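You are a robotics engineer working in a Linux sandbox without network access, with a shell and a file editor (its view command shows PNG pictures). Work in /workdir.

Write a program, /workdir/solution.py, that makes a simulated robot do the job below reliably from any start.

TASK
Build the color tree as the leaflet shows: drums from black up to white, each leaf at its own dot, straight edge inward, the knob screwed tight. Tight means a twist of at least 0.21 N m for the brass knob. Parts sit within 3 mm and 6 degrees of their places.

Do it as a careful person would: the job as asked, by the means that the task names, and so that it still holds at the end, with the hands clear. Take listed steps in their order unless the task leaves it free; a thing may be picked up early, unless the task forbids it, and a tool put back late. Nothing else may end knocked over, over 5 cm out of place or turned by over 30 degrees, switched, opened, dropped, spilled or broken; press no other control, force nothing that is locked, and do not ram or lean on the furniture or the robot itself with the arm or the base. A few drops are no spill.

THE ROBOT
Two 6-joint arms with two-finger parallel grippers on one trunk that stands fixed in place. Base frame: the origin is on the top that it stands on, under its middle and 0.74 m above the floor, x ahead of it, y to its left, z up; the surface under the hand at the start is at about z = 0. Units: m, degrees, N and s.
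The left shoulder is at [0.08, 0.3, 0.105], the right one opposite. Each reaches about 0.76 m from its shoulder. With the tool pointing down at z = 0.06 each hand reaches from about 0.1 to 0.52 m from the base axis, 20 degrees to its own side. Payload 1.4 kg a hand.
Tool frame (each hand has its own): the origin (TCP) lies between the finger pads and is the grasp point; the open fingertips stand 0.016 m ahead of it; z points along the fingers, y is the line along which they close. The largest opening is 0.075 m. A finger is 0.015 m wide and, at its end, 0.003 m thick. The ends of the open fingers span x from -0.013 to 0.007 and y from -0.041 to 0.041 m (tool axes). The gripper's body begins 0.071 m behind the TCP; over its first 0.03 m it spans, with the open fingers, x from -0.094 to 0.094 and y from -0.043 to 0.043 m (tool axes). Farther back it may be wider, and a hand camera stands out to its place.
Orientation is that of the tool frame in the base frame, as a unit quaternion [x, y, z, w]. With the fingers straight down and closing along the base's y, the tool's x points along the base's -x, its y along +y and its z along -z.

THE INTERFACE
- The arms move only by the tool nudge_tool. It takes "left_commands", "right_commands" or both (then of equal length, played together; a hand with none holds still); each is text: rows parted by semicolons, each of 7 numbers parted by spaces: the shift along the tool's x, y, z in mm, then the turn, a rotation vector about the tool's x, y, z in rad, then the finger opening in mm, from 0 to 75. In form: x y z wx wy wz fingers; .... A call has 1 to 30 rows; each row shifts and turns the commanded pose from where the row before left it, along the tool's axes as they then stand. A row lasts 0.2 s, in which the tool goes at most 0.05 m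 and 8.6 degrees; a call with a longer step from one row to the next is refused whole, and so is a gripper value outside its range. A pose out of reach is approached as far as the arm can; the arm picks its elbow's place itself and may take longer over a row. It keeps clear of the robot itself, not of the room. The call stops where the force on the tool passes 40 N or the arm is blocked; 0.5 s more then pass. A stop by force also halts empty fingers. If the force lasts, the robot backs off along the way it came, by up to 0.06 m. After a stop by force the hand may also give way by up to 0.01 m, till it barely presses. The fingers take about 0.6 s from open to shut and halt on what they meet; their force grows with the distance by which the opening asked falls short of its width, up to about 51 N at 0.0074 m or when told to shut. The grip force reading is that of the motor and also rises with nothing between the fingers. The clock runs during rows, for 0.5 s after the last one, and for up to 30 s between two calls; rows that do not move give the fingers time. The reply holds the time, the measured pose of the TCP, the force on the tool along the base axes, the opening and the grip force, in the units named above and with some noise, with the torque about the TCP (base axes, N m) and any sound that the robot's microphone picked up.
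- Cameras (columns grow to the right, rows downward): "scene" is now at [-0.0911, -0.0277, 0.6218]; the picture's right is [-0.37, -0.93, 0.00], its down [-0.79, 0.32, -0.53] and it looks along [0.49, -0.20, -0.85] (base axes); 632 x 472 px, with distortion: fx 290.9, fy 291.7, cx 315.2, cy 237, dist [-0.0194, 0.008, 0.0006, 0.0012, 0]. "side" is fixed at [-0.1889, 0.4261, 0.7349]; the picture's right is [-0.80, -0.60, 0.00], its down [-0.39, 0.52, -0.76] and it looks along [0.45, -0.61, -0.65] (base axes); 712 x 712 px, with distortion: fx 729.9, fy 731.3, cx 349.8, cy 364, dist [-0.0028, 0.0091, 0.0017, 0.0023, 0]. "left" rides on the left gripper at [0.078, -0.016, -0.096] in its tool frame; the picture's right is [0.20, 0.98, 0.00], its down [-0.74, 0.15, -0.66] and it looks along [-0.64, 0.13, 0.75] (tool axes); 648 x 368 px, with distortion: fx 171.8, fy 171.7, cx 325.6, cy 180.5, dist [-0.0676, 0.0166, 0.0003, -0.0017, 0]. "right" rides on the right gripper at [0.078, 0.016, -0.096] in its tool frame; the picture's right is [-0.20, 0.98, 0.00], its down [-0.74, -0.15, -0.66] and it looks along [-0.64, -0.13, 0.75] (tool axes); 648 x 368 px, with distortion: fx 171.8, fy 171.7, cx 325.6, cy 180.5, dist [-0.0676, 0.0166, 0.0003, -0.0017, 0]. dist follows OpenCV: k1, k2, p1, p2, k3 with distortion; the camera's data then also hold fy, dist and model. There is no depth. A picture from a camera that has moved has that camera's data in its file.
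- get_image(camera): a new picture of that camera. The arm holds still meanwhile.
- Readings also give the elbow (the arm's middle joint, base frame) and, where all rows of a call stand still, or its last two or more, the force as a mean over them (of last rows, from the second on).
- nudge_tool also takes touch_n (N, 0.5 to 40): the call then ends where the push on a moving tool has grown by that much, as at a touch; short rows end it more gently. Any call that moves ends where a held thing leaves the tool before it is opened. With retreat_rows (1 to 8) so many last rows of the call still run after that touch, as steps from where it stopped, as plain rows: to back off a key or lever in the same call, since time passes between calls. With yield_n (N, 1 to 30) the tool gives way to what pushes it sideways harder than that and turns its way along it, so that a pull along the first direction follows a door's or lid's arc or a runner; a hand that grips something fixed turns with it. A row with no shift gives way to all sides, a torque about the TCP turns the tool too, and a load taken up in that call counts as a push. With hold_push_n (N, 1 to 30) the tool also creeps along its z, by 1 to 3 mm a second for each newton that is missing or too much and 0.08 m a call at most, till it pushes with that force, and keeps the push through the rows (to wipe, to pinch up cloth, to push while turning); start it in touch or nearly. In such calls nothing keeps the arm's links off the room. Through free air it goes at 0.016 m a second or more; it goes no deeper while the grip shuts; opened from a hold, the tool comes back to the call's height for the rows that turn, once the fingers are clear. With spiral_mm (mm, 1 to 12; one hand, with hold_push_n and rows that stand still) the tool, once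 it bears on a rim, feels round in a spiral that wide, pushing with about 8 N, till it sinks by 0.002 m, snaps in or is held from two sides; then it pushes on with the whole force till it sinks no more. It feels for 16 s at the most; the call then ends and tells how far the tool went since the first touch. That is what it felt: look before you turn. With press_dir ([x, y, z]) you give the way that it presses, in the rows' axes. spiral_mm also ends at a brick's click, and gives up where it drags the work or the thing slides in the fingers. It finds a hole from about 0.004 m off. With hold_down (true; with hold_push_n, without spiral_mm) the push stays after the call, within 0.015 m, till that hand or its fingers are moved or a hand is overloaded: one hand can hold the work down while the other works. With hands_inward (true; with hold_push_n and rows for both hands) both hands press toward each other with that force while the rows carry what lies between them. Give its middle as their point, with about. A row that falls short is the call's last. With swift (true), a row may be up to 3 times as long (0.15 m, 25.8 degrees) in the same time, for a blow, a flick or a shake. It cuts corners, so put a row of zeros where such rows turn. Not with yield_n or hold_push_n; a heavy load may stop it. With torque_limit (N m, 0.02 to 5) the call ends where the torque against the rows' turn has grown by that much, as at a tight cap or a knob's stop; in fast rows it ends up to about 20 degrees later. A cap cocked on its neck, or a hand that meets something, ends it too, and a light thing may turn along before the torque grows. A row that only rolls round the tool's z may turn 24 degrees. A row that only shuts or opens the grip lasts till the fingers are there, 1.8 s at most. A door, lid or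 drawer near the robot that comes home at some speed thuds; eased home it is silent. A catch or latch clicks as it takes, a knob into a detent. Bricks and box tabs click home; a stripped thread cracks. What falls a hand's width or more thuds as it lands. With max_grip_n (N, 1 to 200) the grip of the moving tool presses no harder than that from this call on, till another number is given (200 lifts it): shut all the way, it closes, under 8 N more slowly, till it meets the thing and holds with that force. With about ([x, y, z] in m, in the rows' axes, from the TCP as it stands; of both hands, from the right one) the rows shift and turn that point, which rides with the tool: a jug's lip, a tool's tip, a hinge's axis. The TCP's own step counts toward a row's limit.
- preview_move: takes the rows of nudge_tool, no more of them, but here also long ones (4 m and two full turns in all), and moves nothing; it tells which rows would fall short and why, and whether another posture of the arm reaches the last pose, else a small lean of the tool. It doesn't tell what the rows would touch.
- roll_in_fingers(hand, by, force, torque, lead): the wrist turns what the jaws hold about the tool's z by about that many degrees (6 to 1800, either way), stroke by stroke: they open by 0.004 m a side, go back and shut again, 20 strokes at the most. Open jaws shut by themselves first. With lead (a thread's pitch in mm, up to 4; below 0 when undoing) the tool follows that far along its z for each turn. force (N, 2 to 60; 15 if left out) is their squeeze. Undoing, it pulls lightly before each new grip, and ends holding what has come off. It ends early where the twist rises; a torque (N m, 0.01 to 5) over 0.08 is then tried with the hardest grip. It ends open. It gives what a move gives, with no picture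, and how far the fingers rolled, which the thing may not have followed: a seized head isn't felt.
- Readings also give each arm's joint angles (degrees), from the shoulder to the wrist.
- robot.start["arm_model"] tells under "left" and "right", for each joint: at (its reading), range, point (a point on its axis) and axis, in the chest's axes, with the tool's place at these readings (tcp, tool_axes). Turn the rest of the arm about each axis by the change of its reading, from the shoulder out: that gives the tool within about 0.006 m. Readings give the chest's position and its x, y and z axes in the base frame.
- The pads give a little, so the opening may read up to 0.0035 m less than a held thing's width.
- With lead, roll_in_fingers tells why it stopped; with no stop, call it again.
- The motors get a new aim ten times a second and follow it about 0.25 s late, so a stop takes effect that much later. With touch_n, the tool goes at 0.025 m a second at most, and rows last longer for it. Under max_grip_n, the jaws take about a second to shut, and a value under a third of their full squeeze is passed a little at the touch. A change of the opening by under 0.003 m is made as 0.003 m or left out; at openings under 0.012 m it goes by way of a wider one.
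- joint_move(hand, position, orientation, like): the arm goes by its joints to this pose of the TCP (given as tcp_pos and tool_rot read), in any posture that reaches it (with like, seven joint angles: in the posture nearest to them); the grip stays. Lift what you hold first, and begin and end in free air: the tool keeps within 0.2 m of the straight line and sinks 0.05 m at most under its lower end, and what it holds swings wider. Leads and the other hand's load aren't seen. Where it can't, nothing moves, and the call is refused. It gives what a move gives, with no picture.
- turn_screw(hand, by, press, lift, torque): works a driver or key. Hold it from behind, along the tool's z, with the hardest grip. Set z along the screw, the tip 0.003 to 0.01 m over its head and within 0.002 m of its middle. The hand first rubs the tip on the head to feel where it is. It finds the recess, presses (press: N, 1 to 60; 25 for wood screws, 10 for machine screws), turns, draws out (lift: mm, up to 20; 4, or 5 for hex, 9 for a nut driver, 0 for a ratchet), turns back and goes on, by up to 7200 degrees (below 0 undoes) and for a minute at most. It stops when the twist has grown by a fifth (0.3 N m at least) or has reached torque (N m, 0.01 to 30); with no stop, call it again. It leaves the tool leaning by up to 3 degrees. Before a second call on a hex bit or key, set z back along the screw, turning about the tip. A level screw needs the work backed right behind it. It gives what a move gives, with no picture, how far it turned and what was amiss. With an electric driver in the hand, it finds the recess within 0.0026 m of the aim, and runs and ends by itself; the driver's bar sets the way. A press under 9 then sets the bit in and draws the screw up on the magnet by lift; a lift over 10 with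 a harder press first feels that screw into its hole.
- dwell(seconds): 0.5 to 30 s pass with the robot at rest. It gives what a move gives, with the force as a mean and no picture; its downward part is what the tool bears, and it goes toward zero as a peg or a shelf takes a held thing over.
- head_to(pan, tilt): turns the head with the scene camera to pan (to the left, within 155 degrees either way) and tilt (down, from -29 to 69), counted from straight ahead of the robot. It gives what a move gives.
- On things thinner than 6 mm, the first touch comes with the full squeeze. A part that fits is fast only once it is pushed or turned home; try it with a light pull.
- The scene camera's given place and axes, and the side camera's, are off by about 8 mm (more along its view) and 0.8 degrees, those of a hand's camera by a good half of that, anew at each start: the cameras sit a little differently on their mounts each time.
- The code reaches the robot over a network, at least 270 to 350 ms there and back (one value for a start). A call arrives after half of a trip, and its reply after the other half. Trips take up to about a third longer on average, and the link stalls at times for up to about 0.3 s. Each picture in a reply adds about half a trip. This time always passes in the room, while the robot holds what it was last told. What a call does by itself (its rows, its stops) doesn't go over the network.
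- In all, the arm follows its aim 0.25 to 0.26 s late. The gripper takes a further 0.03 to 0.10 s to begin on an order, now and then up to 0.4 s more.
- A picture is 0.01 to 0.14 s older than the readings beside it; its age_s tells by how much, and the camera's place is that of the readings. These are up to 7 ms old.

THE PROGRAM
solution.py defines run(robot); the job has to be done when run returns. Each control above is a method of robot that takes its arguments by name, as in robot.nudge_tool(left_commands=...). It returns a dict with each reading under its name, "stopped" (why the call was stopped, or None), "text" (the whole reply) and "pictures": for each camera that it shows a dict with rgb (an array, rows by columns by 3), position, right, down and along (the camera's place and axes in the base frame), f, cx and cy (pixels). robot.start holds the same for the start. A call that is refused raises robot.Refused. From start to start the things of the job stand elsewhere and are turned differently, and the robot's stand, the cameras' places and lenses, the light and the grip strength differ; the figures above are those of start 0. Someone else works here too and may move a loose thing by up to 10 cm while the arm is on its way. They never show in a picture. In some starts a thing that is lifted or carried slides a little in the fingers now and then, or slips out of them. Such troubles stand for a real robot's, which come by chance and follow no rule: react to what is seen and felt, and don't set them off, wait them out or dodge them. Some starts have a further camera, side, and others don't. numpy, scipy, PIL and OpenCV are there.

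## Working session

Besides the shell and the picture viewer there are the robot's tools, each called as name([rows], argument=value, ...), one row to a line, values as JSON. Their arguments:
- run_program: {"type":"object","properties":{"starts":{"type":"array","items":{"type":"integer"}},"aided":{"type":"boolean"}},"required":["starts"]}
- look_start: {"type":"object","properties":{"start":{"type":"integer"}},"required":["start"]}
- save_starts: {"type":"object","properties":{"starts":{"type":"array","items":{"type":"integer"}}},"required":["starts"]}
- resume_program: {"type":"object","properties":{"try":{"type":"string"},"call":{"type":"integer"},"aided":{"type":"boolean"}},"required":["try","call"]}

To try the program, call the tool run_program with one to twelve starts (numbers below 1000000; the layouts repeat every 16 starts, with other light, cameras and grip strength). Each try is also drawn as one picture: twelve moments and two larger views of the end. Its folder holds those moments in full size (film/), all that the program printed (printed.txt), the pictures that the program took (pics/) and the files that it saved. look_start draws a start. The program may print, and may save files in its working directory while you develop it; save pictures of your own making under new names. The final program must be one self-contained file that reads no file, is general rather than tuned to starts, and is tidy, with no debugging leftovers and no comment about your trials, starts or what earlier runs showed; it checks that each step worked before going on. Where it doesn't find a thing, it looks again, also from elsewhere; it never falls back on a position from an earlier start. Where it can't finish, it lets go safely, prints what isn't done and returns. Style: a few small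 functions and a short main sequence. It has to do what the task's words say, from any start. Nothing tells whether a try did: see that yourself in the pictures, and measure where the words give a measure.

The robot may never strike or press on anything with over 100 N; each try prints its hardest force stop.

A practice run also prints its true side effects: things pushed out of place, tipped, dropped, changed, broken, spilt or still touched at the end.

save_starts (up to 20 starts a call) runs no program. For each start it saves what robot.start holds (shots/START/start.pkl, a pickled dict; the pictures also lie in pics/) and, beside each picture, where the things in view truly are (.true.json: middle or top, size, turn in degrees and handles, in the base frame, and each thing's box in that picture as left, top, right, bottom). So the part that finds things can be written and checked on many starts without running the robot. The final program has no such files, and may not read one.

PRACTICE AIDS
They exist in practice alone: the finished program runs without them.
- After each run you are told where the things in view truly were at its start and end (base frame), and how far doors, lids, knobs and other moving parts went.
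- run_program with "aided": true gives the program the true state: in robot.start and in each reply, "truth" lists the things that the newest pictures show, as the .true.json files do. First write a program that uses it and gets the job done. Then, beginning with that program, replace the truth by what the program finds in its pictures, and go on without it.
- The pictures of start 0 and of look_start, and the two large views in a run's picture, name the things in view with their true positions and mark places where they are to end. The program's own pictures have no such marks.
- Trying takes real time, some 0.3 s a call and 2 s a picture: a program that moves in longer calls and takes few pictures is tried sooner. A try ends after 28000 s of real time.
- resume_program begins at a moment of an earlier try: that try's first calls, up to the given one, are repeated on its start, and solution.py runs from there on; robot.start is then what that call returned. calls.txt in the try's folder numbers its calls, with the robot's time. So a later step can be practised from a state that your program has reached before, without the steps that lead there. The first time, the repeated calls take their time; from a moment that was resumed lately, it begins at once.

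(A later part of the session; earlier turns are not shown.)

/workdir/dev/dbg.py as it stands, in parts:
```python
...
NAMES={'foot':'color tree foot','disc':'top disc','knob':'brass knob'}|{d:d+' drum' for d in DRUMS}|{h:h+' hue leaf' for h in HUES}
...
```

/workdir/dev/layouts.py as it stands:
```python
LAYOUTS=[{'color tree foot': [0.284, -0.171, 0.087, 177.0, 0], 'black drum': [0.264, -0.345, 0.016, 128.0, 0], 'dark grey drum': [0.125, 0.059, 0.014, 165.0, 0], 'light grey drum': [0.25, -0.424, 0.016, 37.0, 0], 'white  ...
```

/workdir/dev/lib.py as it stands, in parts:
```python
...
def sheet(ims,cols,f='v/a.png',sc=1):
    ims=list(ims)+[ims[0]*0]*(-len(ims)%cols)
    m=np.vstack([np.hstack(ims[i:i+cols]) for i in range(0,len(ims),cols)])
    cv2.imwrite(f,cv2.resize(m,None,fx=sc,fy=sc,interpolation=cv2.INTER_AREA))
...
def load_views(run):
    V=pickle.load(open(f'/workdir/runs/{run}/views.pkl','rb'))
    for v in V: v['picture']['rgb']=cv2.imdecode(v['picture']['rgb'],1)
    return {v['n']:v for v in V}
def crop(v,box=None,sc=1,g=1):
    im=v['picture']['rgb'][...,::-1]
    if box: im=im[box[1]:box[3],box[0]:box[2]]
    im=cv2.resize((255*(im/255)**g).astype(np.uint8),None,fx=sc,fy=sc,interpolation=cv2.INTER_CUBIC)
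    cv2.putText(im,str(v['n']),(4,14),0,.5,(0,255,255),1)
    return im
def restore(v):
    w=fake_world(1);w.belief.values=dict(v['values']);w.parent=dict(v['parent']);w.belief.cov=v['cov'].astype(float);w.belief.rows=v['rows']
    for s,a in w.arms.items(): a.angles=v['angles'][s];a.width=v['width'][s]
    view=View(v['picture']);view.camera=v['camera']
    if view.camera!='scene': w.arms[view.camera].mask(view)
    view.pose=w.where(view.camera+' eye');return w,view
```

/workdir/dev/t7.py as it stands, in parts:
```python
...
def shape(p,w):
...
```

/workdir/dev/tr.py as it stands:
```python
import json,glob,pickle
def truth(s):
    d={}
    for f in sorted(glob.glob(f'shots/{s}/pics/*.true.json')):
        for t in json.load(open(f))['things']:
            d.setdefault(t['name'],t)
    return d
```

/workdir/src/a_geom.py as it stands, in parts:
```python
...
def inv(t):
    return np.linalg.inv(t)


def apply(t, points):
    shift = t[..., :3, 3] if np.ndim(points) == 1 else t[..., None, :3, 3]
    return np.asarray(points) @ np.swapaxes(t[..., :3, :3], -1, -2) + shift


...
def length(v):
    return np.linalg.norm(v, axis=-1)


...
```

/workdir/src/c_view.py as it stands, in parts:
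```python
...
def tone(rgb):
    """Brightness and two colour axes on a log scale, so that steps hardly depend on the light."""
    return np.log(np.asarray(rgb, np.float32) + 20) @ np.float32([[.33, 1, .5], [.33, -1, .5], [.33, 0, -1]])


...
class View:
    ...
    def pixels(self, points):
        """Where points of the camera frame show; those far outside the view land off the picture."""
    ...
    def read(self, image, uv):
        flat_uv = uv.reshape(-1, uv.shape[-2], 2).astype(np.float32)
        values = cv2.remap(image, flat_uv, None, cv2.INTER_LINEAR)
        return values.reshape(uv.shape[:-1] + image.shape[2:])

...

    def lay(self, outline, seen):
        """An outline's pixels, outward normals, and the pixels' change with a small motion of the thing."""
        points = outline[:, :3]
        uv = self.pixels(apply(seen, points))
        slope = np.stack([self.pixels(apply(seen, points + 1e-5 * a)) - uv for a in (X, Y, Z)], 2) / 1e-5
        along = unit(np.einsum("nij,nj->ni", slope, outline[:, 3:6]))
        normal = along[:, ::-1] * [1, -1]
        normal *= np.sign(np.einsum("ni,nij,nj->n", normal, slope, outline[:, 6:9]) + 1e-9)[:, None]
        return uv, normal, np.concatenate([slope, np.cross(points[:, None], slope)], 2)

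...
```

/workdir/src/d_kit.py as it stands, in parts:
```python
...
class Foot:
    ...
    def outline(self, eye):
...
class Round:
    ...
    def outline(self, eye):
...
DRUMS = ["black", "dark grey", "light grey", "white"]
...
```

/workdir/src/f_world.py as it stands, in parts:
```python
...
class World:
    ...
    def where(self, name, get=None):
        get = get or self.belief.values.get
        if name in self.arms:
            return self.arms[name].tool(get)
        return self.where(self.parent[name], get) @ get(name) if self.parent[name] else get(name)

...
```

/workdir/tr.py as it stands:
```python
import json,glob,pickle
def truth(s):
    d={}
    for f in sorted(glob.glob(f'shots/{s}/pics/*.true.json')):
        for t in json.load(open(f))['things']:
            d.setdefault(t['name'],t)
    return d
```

run_program(starts=[24,25,26,27,28,29,30,31], aided=true)

```text
start 24: the program ran to its end; ended at 45 s after 20 calls; force stops 0; side effects: none; picture: runs/014_start24/film.png
truly, at the start (base frame, m): color tree foot middle [0.253, -0.093, 0.087], turned 5.0 degrees; black drum middle [0.226, -0.294, 0.016], turned -97.0 degrees; dark grey drum middle [0.134, 0.123, 0.014], turned -153.0 degrees; light grey drum middle [0.197, -0.416, 0.016], turned 57.0 degrees; white drum middle [0.175, 0.056, 0.015], turned -156.0 degrees; green hue leaf middle [0.496, 0.23, 0.075], turned -19.0 degrees; red hue leaf middle [0.481, 0.186, 0.076], turned -19.0 degrees; purple hue leaf middle [0.466, 0.143, 0.076], turned -19.0 degrees; yellow hue leaf middle [0.452, 0.099, 0.075], turned -19.0 degrees; blue hue leaf middle [0.447, -0.296, 0.076], turned -18.0 degrees; pink hue leaf middle [0.433, -0.34, 0.075], turned -18.0 degrees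; orange hue leaf middle [0.419, -0.384, 0.075], turned -18.0 degrees; teal hue leaf middle [0.395, -0.424, 0.075], turned -18.0 degrees; top disc middle [0.188, 0.318, 0.007], turned -63.0 degrees; brass knob middle [0.229, -0.48, 0.009], turned 23.0 degrees; leaf holder middle [0.454, 0.171, 0.012], turned -109.0 degrees
truly, at the end (base frame, m): color tree foot middle [0.253, -0.093, 0.087], turned 5.0 degrees; black drum middle [0.226, -0.294, 0.016], turned -97.0 degrees; dark grey drum middle [0.134, 0.123, 0.014], turned -153.0 degrees; light grey drum middle [0.197, -0.416, 0.016], turned 57.0 degrees; white drum middle [0.175, 0.056, 0.015], turned -156.0 degrees; green hue leaf middle [0.496, 0.23, 0.075], turned -19.0 degrees; red hue leaf middle [0.481, 0.186, 0.076], turned -19.0 degrees; purple hue leaf middle [0.466, 0.143, 0.076], turned -19.0 degrees; yellow hue leaf middle [0.452, 0.099, 0.075], turned -19.0 degrees; blue hue leaf middle [0.447, -0.296, 0.076], turned -18.0 degrees; pink hue leaf middle [0.433, -0.34, 0.075], turned -18.0 degrees; orange hue leaf middle [0.419, -0.384, 0.075], turned -18.0 degrees; teal hue leaf middle [0.395, -0.424, 0.075], turned -18.0 degrees; top disc middle [0.188, 0.318, 0.007], turned -63.0 degrees; brass knob middle [0.229, -0.48, 0.009], turned 23.0 degrees; set square middle [0.069, 0.719, 0.187], turned 104.0 degrees
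[41s c17] cpu 0.612

start 25: the program ran to its end; ended at 43 s after 20 calls; force stops 0; side effects: none; picture: runs/014_start25/film.png
truly, at the start (base frame, m): color tree foot middle [0.361, -0.081, 0.087], turned -97.0 degrees; black drum middle [0.247, -0.236, 0.016], turned 155.0 degrees; dark grey drum middle [0.251, 0.134, 0.014], turned -21.0 degrees; light grey drum middle [0.165, -0.258, 0.016], turned 30.0 degrees; white drum middle [0.154, -0.007, 0.015], turned 98.0 degrees; green hue leaf middle [0.378, 0.256, 0.075], turned 2.0 degrees; red hue leaf middle [0.379, 0.21, 0.076], turned 2.0 degrees; purple hue leaf middle [0.38, 0.165, 0.076], turned 2.0 degrees; yellow hue leaf middle [0.382, 0.119, 0.075], turned 2.0 degrees; blue hue leaf middle [0.326, -0.318, 0.076], turned 19.0 degrees; pink hue leaf middle [0.341, -0.361, 0.075], turned 19.0 degrees; orange hue leaf middle [0.356, -0.404, 0.075], turned 19.0 degrees; teal hue leaf middle [0.361, -0.451, 0.075], turned 19.0 degrees; top disc middle [0.169, 0.158, 0.007], turned -101.0 degrees; brass knob middle [0.189, -0.458, 0.009], turned -159.0 degrees; leaf holder middle [0.359, 0.187, 0.012], turned -88.0 degrees
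truly, at the end (base frame, m): color tree foot middle [0.361, -0.081, 0.087], turned -97.0 degrees; black drum middle [0.247, -0.236, 0.016], turned 155.0 degrees; dark grey drum middle [0.251, 0.134, 0.014], turned -21.0 degrees; light grey drum middle [0.165, -0.258, 0.016], turned 30.0 degrees; white drum middle [0.154, -0.007, 0.015], turned 98.0 degrees; green hue leaf middle [0.378, 0.256, 0.075], turned 2.0 degrees; red hue leaf middle [0.379, 0.21, 0.076], turned 2.0 degrees; purple hue leaf middle [0.38, 0.165, 0.076], turned 2.0 degrees; yellow hue leaf middle [0.382, 0.119, 0.075], turned 2.0 degrees; blue hue leaf middle [0.326, -0.318, 0.076], turned 19.0 degrees; pink hue leaf middle [0.341, -0.361, 0.075], turned 19.0 degrees; orange hue leaf middle [0.356, -0.404, 0.075], turned 19.0 degrees; teal hue leaf middle [0.361, -0.451, 0.075], turned 19.0 degrees; top disc middle [0.169, 0.158, 0.007], turned -101.0 degrees; brass knob middle [0.189, -0.458, 0.009], turned -159.0 degrees; set square middle [0.069, 0.719, 0.187], turned 104.0 degrees
[40s c17] cpu 0.517

start 26: the program ran to its end; ended at 44 s after 20 calls; force stops 0; side effects: none; picture: runs/014_start26/film.png
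truly, at the start (base frame, m): color tree foot middle [0.24, -0.192, 0.087], turned -89.0 degrees; black drum middle [0.187, -0.469, 0.016], turned 73.0 degrees; dark grey drum middle [0.182, 0.069, 0.014], turned -104.0 degrees; light grey drum middle [0.255, -0.528, 0.016], turned -169.0 degrees; white drum middle [0.104, -0.016, 0.015], turned 113.0 degrees; green hue leaf middle [0.333, 0.138, 0.075], turned -11.0 degrees; red hue leaf middle [0.324, 0.093, 0.076], turned -11.0 degrees; purple hue leaf middle [0.315, 0.048, 0.076], turned -11.0 degrees; yellow hue leaf middle [0.306, 0.003, 0.075], turned -11.0 degrees; blue hue leaf middle [0.404, -0.348, 0.076], turned 1.0 degrees; pink hue leaf middle [0.405, -0.394, 0.075], turned 1.0 degrees; orange hue leaf middle [0.405, -0.44, 0.075], turned 1.0 degrees; teal hue leaf middle [0.396, -0.487, 0.075], turned 1.0 degrees; top disc middle [0.107, 0.163, 0.007], turned -59.0 degrees; brass knob middle [0.386, -0.561, 0.009], turned -95.0 degrees; leaf holder middle [0.299, 0.075, 0.012], turned -101.0 degrees
truly, at the end (base frame, m): color tree foot middle [0.24, -0.192, 0.087], turned -89.0 degrees; black drum middle [0.187, -0.469, 0.016], turned 73.0 degrees; dark grey drum middle [0.182, 0.069, 0.014], turned -104.0 degrees; light grey drum middle [0.255, -0.528, 0.016], turned -169.0 degrees; white drum middle [0.104, -0.016, 0.015], turned 113.0 degrees; green hue leaf middle [0.333, 0.138, 0.075], turned -11.0 degrees; red hue leaf middle [0.324, 0.093, 0.076], turned -11.0 degrees; purple hue leaf middle [0.315, 0.048, 0.076], turned -11.0 degrees; yellow hue leaf middle [0.306, 0.003, 0.075], turned -11.0 degrees; blue hue leaf middle [0.404, -0.348, 0.076], turned 1.0 degrees; pink hue leaf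 middle [0.405, -0.394, 0.075], turned 1.0 degrees; orange hue leaf middle [0.405, -0.44, 0.075], turned 1.0 degrees; teal hue leaf middle [0.396, -0.487, 0.075], turned 1.0 degrees; top disc middle [0.107, 0.163, 0.007], turned -59.0 degrees; brass knob middle [0.386, -0.561, 0.009], turned -95.0 degrees; set square middle [0.069, 0.619, 0.187], turned 104.0 degrees
[40s c17] cpu 0.499

start 27: the program ran to its end; ended at 42 s after 20 calls; force stops 0; side effects: none; picture: runs/014_start27/film.png
truly, at the start (base frame, m): color tree foot middle [0.378, -0.003, 0.087], turned 93.0 degrees; black drum middle [0.194, -0.059, 0.016], turned 69.0 degrees; dark grey drum middle [0.292, 0.279, 0.014], turned 94.0 degrees; light grey drum middle [0.319, -0.239, 0.016], turned 0.0 degrees; white drum middle [0.218, 0.191, 0.015], turned 28.0 degrees; green hue leaf middle [0.411, 0.29, 0.075], turned 0.0 degrees; red hue leaf middle [0.411, 0.238, 0.076], turned 0.0 degrees; purple hue leaf middle [0.41, 0.198, 0.076], turned 0.0 degrees; yellow hue leaf middle [0.41, 0.152, 0.075], turned 0.0 degrees; blue hue leaf middle [0.447, -0.176, 0.076], turned 12.0 degrees; pink hue leaf middle [0.457, -0.22, 0.075], turned 12.0 degrees; orange hue leaf middle [0.468, -0.27, 0.075], turned 12.0 degrees; teal hue leaf middle [0.466, -0.312, 0.075], turned 12.0 degrees; top disc middle [0.191, 0.32, 0.007], turned -102.0 degrees; brass knob middle [0.355, -0.404, 0.009], turned -149.0 degrees; leaf holder middle [0.441, -0.247, 0.012], turned -78.0 degrees
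truly, at the end (base frame, m): color tree foot middle [0.378, -0.003, 0.087], turned 93.0 degrees; black drum middle [0.194, -0.059, 0.016], turned 69.0 degrees; dark grey drum middle [0.292, 0.279, 0.014], turned 94.0 degrees; light grey drum middle [0.319, -0.239, 0.016], turned 0.0 degrees; white drum middle [0.218, 0.191, 0.015], turned 28.0 degrees; green hue leaf middle [0.411, 0.29, 0.075], turned 0.0 degrees; red hue leaf middle [0.411, 0.238, 0.076], turned 0.0 degrees; purple hue leaf middle [0.41, 0.198, 0.076], turned 0.0 degrees; yellow hue leaf middle [0.41, 0.152, 0.075], turned 0.0 degrees; blue hue leaf middle [0.447, -0.176, 0.076], turned 12.0 degrees; pink hue leaf middle [0.457, -0.22, 0.075], turned 12.0 degrees; orange hue leaf middle [0.468, -0.27, 0.075], turned 12.0 degrees; teal hue leaf middle [0.466, -0.312, 0.075], turned 12.0 degrees; top disc middle [0.191, 0.32, 0.007], turned -102.0 degrees; brass knob middle [0.355, -0.404, 0.009], turned -149.0 degrees; set square middle [0.069, 0.819, 0.187], turned 104.0 degrees
[38s c17] cpu 0.476

start 28: the program ran to its end; ended at 44 s after 20 calls; force stops 0; side effects: none; picture: runs/014_start28/film.png
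truly, at the start (base frame, m): color tree foot middle [0.255, -0.187, 0.087], turned 114.0 degrees; black drum middle [0.22, -0.381, 0.016], turned 137.0 degrees; dark grey drum middle [0.165, -0.007, 0.014], turned -36.0 degrees; light grey drum middle [0.122, -0.436, 0.016], turned 3.0 degrees; white drum middle [0.256, -0.008, 0.015], turned -97.0 degrees; green hue leaf middle [0.386, 0.161, 0.075], turned 6.0 degrees; red hue leaf middle [0.39, 0.115, 0.076], turned 6.0 degrees; purple hue leaf middle [0.395, 0.069, 0.076], turned 6.0 degrees; yellow hue leaf middle [0.4, 0.023, 0.075], turned 6.0 degrees; blue hue leaf middle [0.405, -0.393, 0.076], turned -2.0 degrees; pink hue leaf middle [0.404, -0.439, 0.075], turned -2.0 degrees; orange hue leaf middle [0.402, -0.485, 0.075], turned -2.0 degrees; teal hue leaf middle [0.39, -0.53, 0.075], turned -2.0 degrees; top disc middle [0.126, 0.159, 0.007], turned 91.0 degrees; brass knob middle [0.249, -0.59, 0.009], turned 11.0 degrees; leaf holder middle [0.372, 0.09, 0.012], turned -84.0 degrees
truly, at the end (base frame, m): color tree foot middle [0.255, -0.187, 0.087], turned 114.0 degrees; black drum middle [0.22, -0.381, 0.016], turned 137.0 degrees; dark grey drum middle [0.165, -0.007, 0.014], turned -36.0 degrees; white drum middle [0.256, -0.008, 0.015], turned -97.0 degrees; green hue leaf middle [0.386, 0.161, 0.075], turned 6.0 degrees; red hue leaf middle [0.39, 0.115, 0.076], turned 6.0 degrees; purple hue leaf middle [0.395, 0.069, 0.076], turned 6.0 degrees; yellow hue leaf middle [0.4, 0.023, 0.075], turned 6.0 degrees; blue hue leaf middle [0.405, -0.393, 0.076], turned -2.0 degrees; pink hue leaf middle [0.404, -0.439, 0.075], turned -2.0 degrees; orange hue leaf middle [0.402, -0.485, 0.075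], turned -2.0 degrees; teal hue leaf middle [0.39, -0.53, 0.075], turned -2.0 degrees; top disc middle [0.126, 0.159, 0.007], turned 91.0 degrees; brass knob middle [0.249, -0.59, 0.009], turned 11.0 degrees; set square middle [0.069, 0.619, 0.187], turned 104.0 degrees; scale ruler middle [-0.121, 0.665, 0.195], turned 87.0 degrees
[41s c17] cpu 0.615

start 29: the program ran to its end; ended at 42 s after 20 calls; force stops 0; side effects: none; picture: runs/014_start29/film.png
truly, at the start (base frame, m): color tree foot middle [0.182, -0.054, 0.087], turned 88.0 degrees; black drum middle [0.14, -0.201, 0.016], turned 10.0 degrees; dark grey drum middle [0.09, 0.118, 0.014], turned -12.0 degrees; light grey drum middle [0.313, -0.323, 0.016], turned -56.0 degrees; white drum middle [0.294, 0.139, 0.015], turned -149.0 degrees; green hue leaf middle [0.453, 0.122, 0.075], turned 4.0 degrees; red hue leaf middle [0.457, 0.076, 0.076], turned 4.0 degrees; purple hue leaf middle [0.46, 0.031, 0.076], turned 4.0 degrees; yellow hue leaf middle [0.464, -0.015, 0.075], turned 4.0 degrees; blue hue leaf middle [0.445, -0.191, 0.076], turned 18.0 degrees; pink hue leaf middle [0.46, -0.234, 0.075], turned 18.0 degrees; orange hue leaf middle [0.475, -0.278, 0.075], turned 18.0 degrees; teal hue leaf middle [0.479, -0.325, 0.075], turned 18.0 degrees; top disc middle [0.26, 0.271, 0.007], turned 12.0 degrees; brass knob middle [0.181, -0.43, 0.009], turned -30.0 degrees; leaf holder middle [0.447, -0.263, 0.012], turned -72.0 degrees
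truly, at the end (base frame, m): color tree foot middle [0.182, -0.054, 0.087], turned 88.0 degrees; black drum middle [0.14, -0.201, 0.016], turned 10.0 degrees; dark grey drum middle [0.09, 0.118, 0.014], turned -12.0 degrees; light grey drum middle [0.313, -0.323, 0.016], turned -56.0 degrees; white drum middle [0.294, 0.139, 0.015], turned -149.0 degrees; green hue leaf middle [0.453, 0.122, 0.075], turned 4.0 degrees; red hue leaf middle [0.457, 0.076, 0.076], turned 4.0 degrees; purple hue leaf middle [0.46, 0.031, 0.076], turned 4.0 degrees; yellow hue leaf middle [0.464, -0.015, 0.075], turned 4.0 degrees; blue hue leaf middle [0.445, -0.191, 0.076], turned 18.0 degrees; pink hue leaf middle [0.46, -0.234, 0.075], turned 18.0 degrees; orange hue leaf middle [0.475, -0.278, 0.075], turned 18.0 degrees; teal hue leaf middle [0.479, -0.325, 0.075], turned 18.0 degrees; top disc middle [0.26, 0.271, 0.007], turned 12.0 degrees; brass knob middle [0.181, -0.43, 0.009], turned -30.0 degrees; set square middle [0.069, 0.719, 0.187], turned 104.0 degrees
[38s c17] cpu 0.513

start 30: the program ran to its end; ended at 42 s after 20 calls; force stops 0; side effects: none; picture: runs/014_start30/film.png
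truly, at the start (base frame, m): color tree foot middle [0.304, 0.154, 0.087], turned 89.0 degrees; black drum middle [0.246, -0.038, 0.016], turned -165.0 degrees; dark grey drum middle [0.167, 0.356, 0.014], turned 23.0 degrees; light grey drum middle [0.192, -0.183, 0.016], turned 11.0 degrees; white drum middle [0.24, 0.376, 0.015], turned -30.0 degrees; green hue leaf middle [0.403, 0.454, 0.075], turned 6.0 degrees; red hue leaf middle [0.408, 0.408, 0.076], turned 6.0 degrees; purple hue leaf middle [0.413, 0.362, 0.076], turned 6.0 degrees; yellow hue leaf middle [0.418, 0.317, 0.075], turned 6.0 degrees; blue hue leaf middle [0.385, -0.048, 0.076], turned -13.0 degrees; pink hue leaf middle [0.375, -0.093, 0.075], turned -13.0 degrees; orange hue leaf middle [0.365, -0.138, 0.075], turned -13.0 degrees; teal hue leaf middle [0.344, -0.18, 0.075], turned -13.0 degrees; top disc middle [-0.004, 0.461, 0.007], turned 28.0 degrees; brass knob middle [0.213, -0.25, 0.009], turned -15.0 degrees; leaf holder middle [0.39, 0.383, 0.012], turned -84.0 degrees
truly, at the end (base frame, m): color tree foot middle [0.304, 0.154, 0.087], turned 89.0 degrees; black drum middle [0.246, -0.038, 0.016], turned -165.0 degrees; dark grey drum middle [0.167, 0.356, 0.014], turned 23.0 degrees; light grey drum middle [0.192, -0.183, 0.016], turned 11.0 degrees; white drum middle [0.24, 0.376, 0.015], turned -30.0 degrees; green hue leaf middle [0.403, 0.454, 0.075], turned 6.0 degrees; red hue leaf middle [0.408, 0.408, 0.076], turned 6.0 degrees; purple hue leaf middle [0.413, 0.362, 0.076], turned 6.0 degrees; yellow hue leaf middle [0.418, 0.317, 0.075], turned 6.0 degrees; blue hue leaf middle [0.385, -0.048, 0.076], turned -13.0 degrees; pink hue leaf middle [0.375, -0.093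, 0.075], turned -13.0 degrees; orange hue leaf middle [0.365, -0.138, 0.075], turned -13.0 degrees; teal hue leaf middle [0.344, -0.18, 0.075], turned -13.0 degrees; top disc middle [-0.004, 0.461, 0.007], turned 28.0 degrees; brass knob middle [0.213, -0.25, 0.009], turned -15.0 degrees
[38s c17] cpu 0.533

start 31: the program ran to its end; ended at 43 s after 20 calls; force stops 0; side effects: none; picture: runs/014_start31/film.png
truly, at the start (base frame, m): color tree foot middle [0.249, -0.181, 0.087], turned -3.0 degrees; black drum middle [-0.049, -0.25, 0.016], turned -38.0 degrees; dark grey drum middle [0.113, 0.046, 0.014], turned -34.0 degrees; light grey drum middle [0.057, -0.464, 0.016], turned 16.0 degrees; white drum middle [0.039, -0.141, 0.015], turned 88.0 degrees; green hue leaf middle [0.336, 0.112, 0.075], turned -3.0 degrees; red hue leaf middle [0.333, 0.067, 0.076], turned -3.0 degrees; purple hue leaf middle [0.331, 0.021, 0.076], turned -3.0 degrees; yellow hue leaf middle [0.33, -0.025, 0.075], turned -3.0 degrees; blue hue leaf middle [0.296, -0.36, 0.076], turned -15.0 degrees; pink hue leaf middle [0.283, -0.405, 0.075], turned -15.0 degrees; orange hue leaf middle [0.271, -0.449, 0.075], turned -15.0 degrees; teal hue leaf middle [0.249, -0.491, 0.075], turned -15.0 degrees; top disc middle [0.073, 0.154, 0.007], turned -32.0 degrees; brass knob middle [-0.014, -0.423, 0.009], turned -84.0 degrees; leaf holder middle [0.257, -0.421, 0.012], turned -105.0 degrees
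truly, at the end (base frame, m): color tree foot middle [0.249, -0.181, 0.087], turned -3.0 degrees; black drum middle [-0.049, -0.25, 0.016], turned -38.0 degrees; dark grey drum middle [0.113, 0.046, 0.014], turned -34.0 degrees; light grey drum middle [0.057, -0.464, 0.016], turned 16.0 degrees; white drum middle [0.039, -0.141, 0.015], turned 88.0 degrees; green hue leaf middle [0.336, 0.112, 0.075], turned -3.0 degrees; red hue leaf middle [0.333, 0.067, 0.076], turned -3.0 degrees; purple hue leaf middle [0.331, 0.021, 0.076], turned -3.0 degrees; yellow hue leaf middle [0.33, -0.025, 0.075], turned -3.0 degrees; blue hue leaf middle [0.296, -0.36, 0.076], turned -15.0 degrees; pink hue leaf middle [0.283, -0.405, 0.075], turned -15.0 degrees; orange hue leaf middle [0.271, -0.449, 0.075], turned -15.0 degrees; teal hue leaf middle [0.249, -0.491, 0.075], turned -15.0 degrees; top disc middle [0.073, 0.154, 0.007], turned -32.0 degrees; brass knob middle [-0.014, -0.423, 0.009], turned -84.0 degrees; set square middle [-0.031, 0.619, 0.187], turned 104.0 degrees
[39s c17] cpu 0.514
```

```bash
cd /workdir; cat > /tmp/a.py <<'E'
exec(open('dev/lib.py').read())
V=load_views('013_start16')
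ims=[]
for n in range(1,10):
    im=crop(V[n]);o=np.zeros((400,648,3),np.uint8);im=im[:400];o[:im.shape[0],:im.shape[1]]=im;ims.append(o)
sheet(ims,3)
import itertools
for r in sorted(glob.glob('runs/01[34]_start*')):
    T={}
    for v in load_views(r[5:]).values(): T.update(v['truth'])
    print(r[-2:],{k:t[:4] for k,t in T.items() if k not in LAYOUTS[0] and k!='leaf holder'})
E
python3 /tmp/a.py
```

```text
16 {'set square': [0.069, 0.619, 0.187, 104.0]}
17 {'set square': [0.069, 0.819, 0.187, 104.0]}
18 {'set square': [0.069, 0.669, 0.187, 104.0]}
19 {'set square': [0.019, 0.769, 0.187, 104.0]}
20 {'set square': [0.069, 0.769, 0.187, 104.0]}
21 {'set square': [0.069, 0.619, 0.187, 104.0]}
22 {'set square': [0.069, 0.819, 0.187, 104.0]}
23 {'set square': [0.069, 0.669, 0.187, 104.0]}
24 {'set square': [0.069, 0.719, 0.187, 104.0]}
25 {'set square': [0.069, 0.719, 0.187, 104.0]}
26 {'set square': [0.069, 0.619, 0.187, 104.0]}
27 {'set square': [0.069, 0.819, 0.187, 104.0]}
28 {'set square': [0.069, 0.619, 0.187, 104.0], 'scale ruler': [-0.121, 0.665, 0.195, 87.0]}
29 {'set square': [0.069, 0.719, 0.187, 104.0]}
30 {}
31 {'set square': [-0.031, 0.619, 0.187, 104.0]}
```

View /workdir/v/a.png

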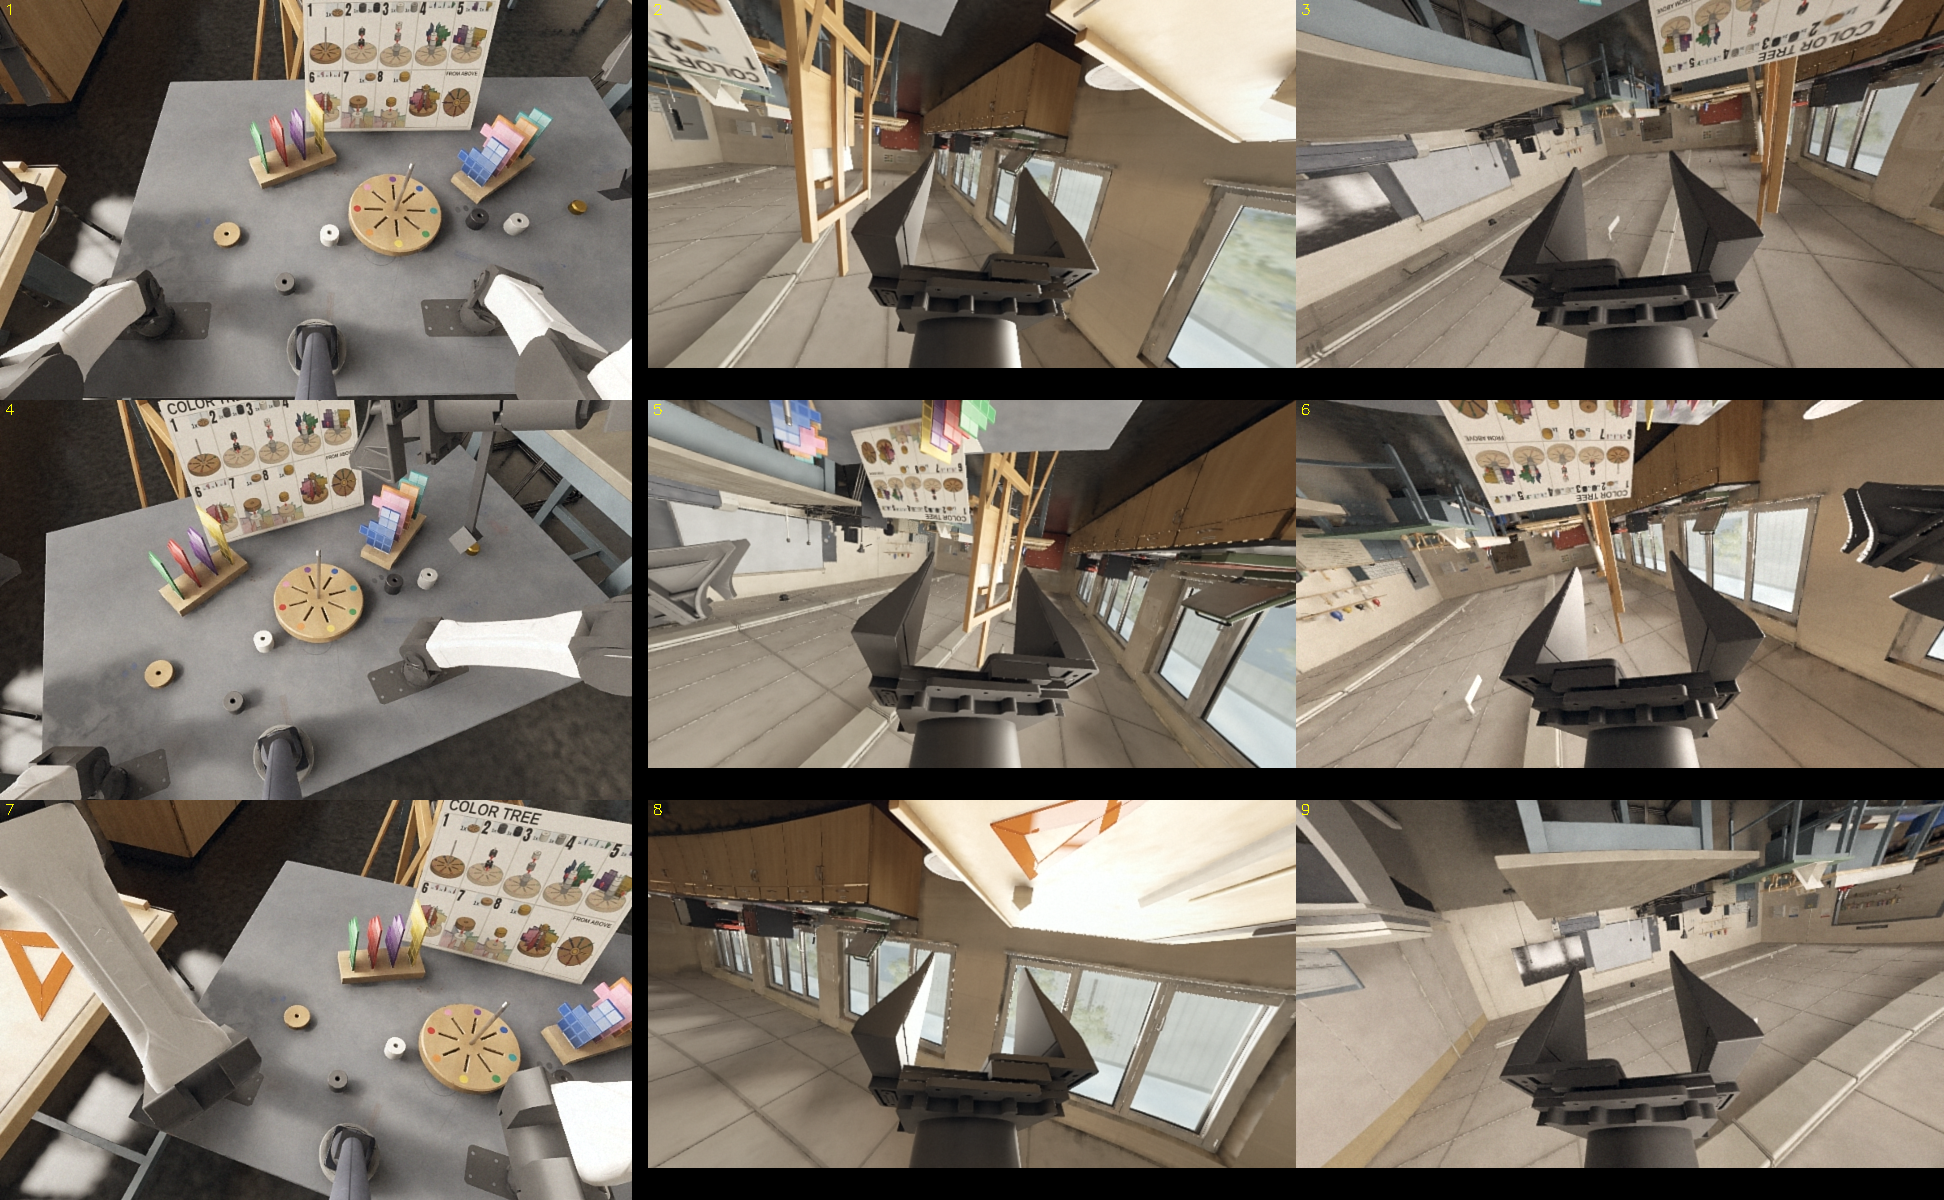

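```bash
cd /workdir
python3 - <<'E'
p='src/c_view.py';s=open(p).read()
s=s.replace('''    def lay(self''','''    def scan(self, outline, poses, gap):
        """How well an outline shows at each of many poses, by the steps in tone across it."""
        tones, scores = tone(self.rgb), []
        for seen in np.array_split(inv(self.pose) @ poses, len(poses) // 4000 + 1):
            inner, outer = (self.read(tones, self.pixels(apply(seen, outline[:, :3] + way * outline[:, 6:9])))
                            for way in (-gap, gap))
            size, signed = length(inner - outer), ((inner - outer) * outline[:, 9:12]).sum(-1)
            score = np.where(outline[:, 9:12].any(1), signed, size) / (size + .15)
            scores.append((score * inner.any(-1) * outer.any(-1)).mean(1))
        return np.concatenate(scores)

    def lay(self''')
open(p,'w').write(s)
E
cat > dev/sv.py <<'E'
exec(open('/workdir/dev/lib.py').read())
def survey_views(which=(1,4,7)):
    for r in sorted(glob.glob('/workdir/runs/01[34]_start*')):
        n=int(r[-2:]);V=load_views(r.split('/')[-1])
        for k in which:
            w,view=restore(V[k]);view.tag=f'{n}.{k}'
            yield w,view,LAYOUTS[n%16]
E
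cat > /tmp/a.py <<'E'
exec(open('dev/sv.py').read())
ims=[]
for w,view,L in survey_views((1,)):
    row=[]
    for name in DRUMS+['disc','knob']:
        c=np.array(L[NAMES[name]][:3]);uv=view.pixels(apply(inv(view.pose),c))
        row.append(cv2.resize(cv2.getRectSubPix(view.rgb[...,::-1].astype(np.uint8),(38,38),tuple(map(float,uv))),None,fx=4,fy=4,interpolation=cv2.INTER_CUBIC))
    ims.append(np.hstack(row))
sheet(ims,2)
E
python3 /tmp/a.py
```

```text
(no output)
```

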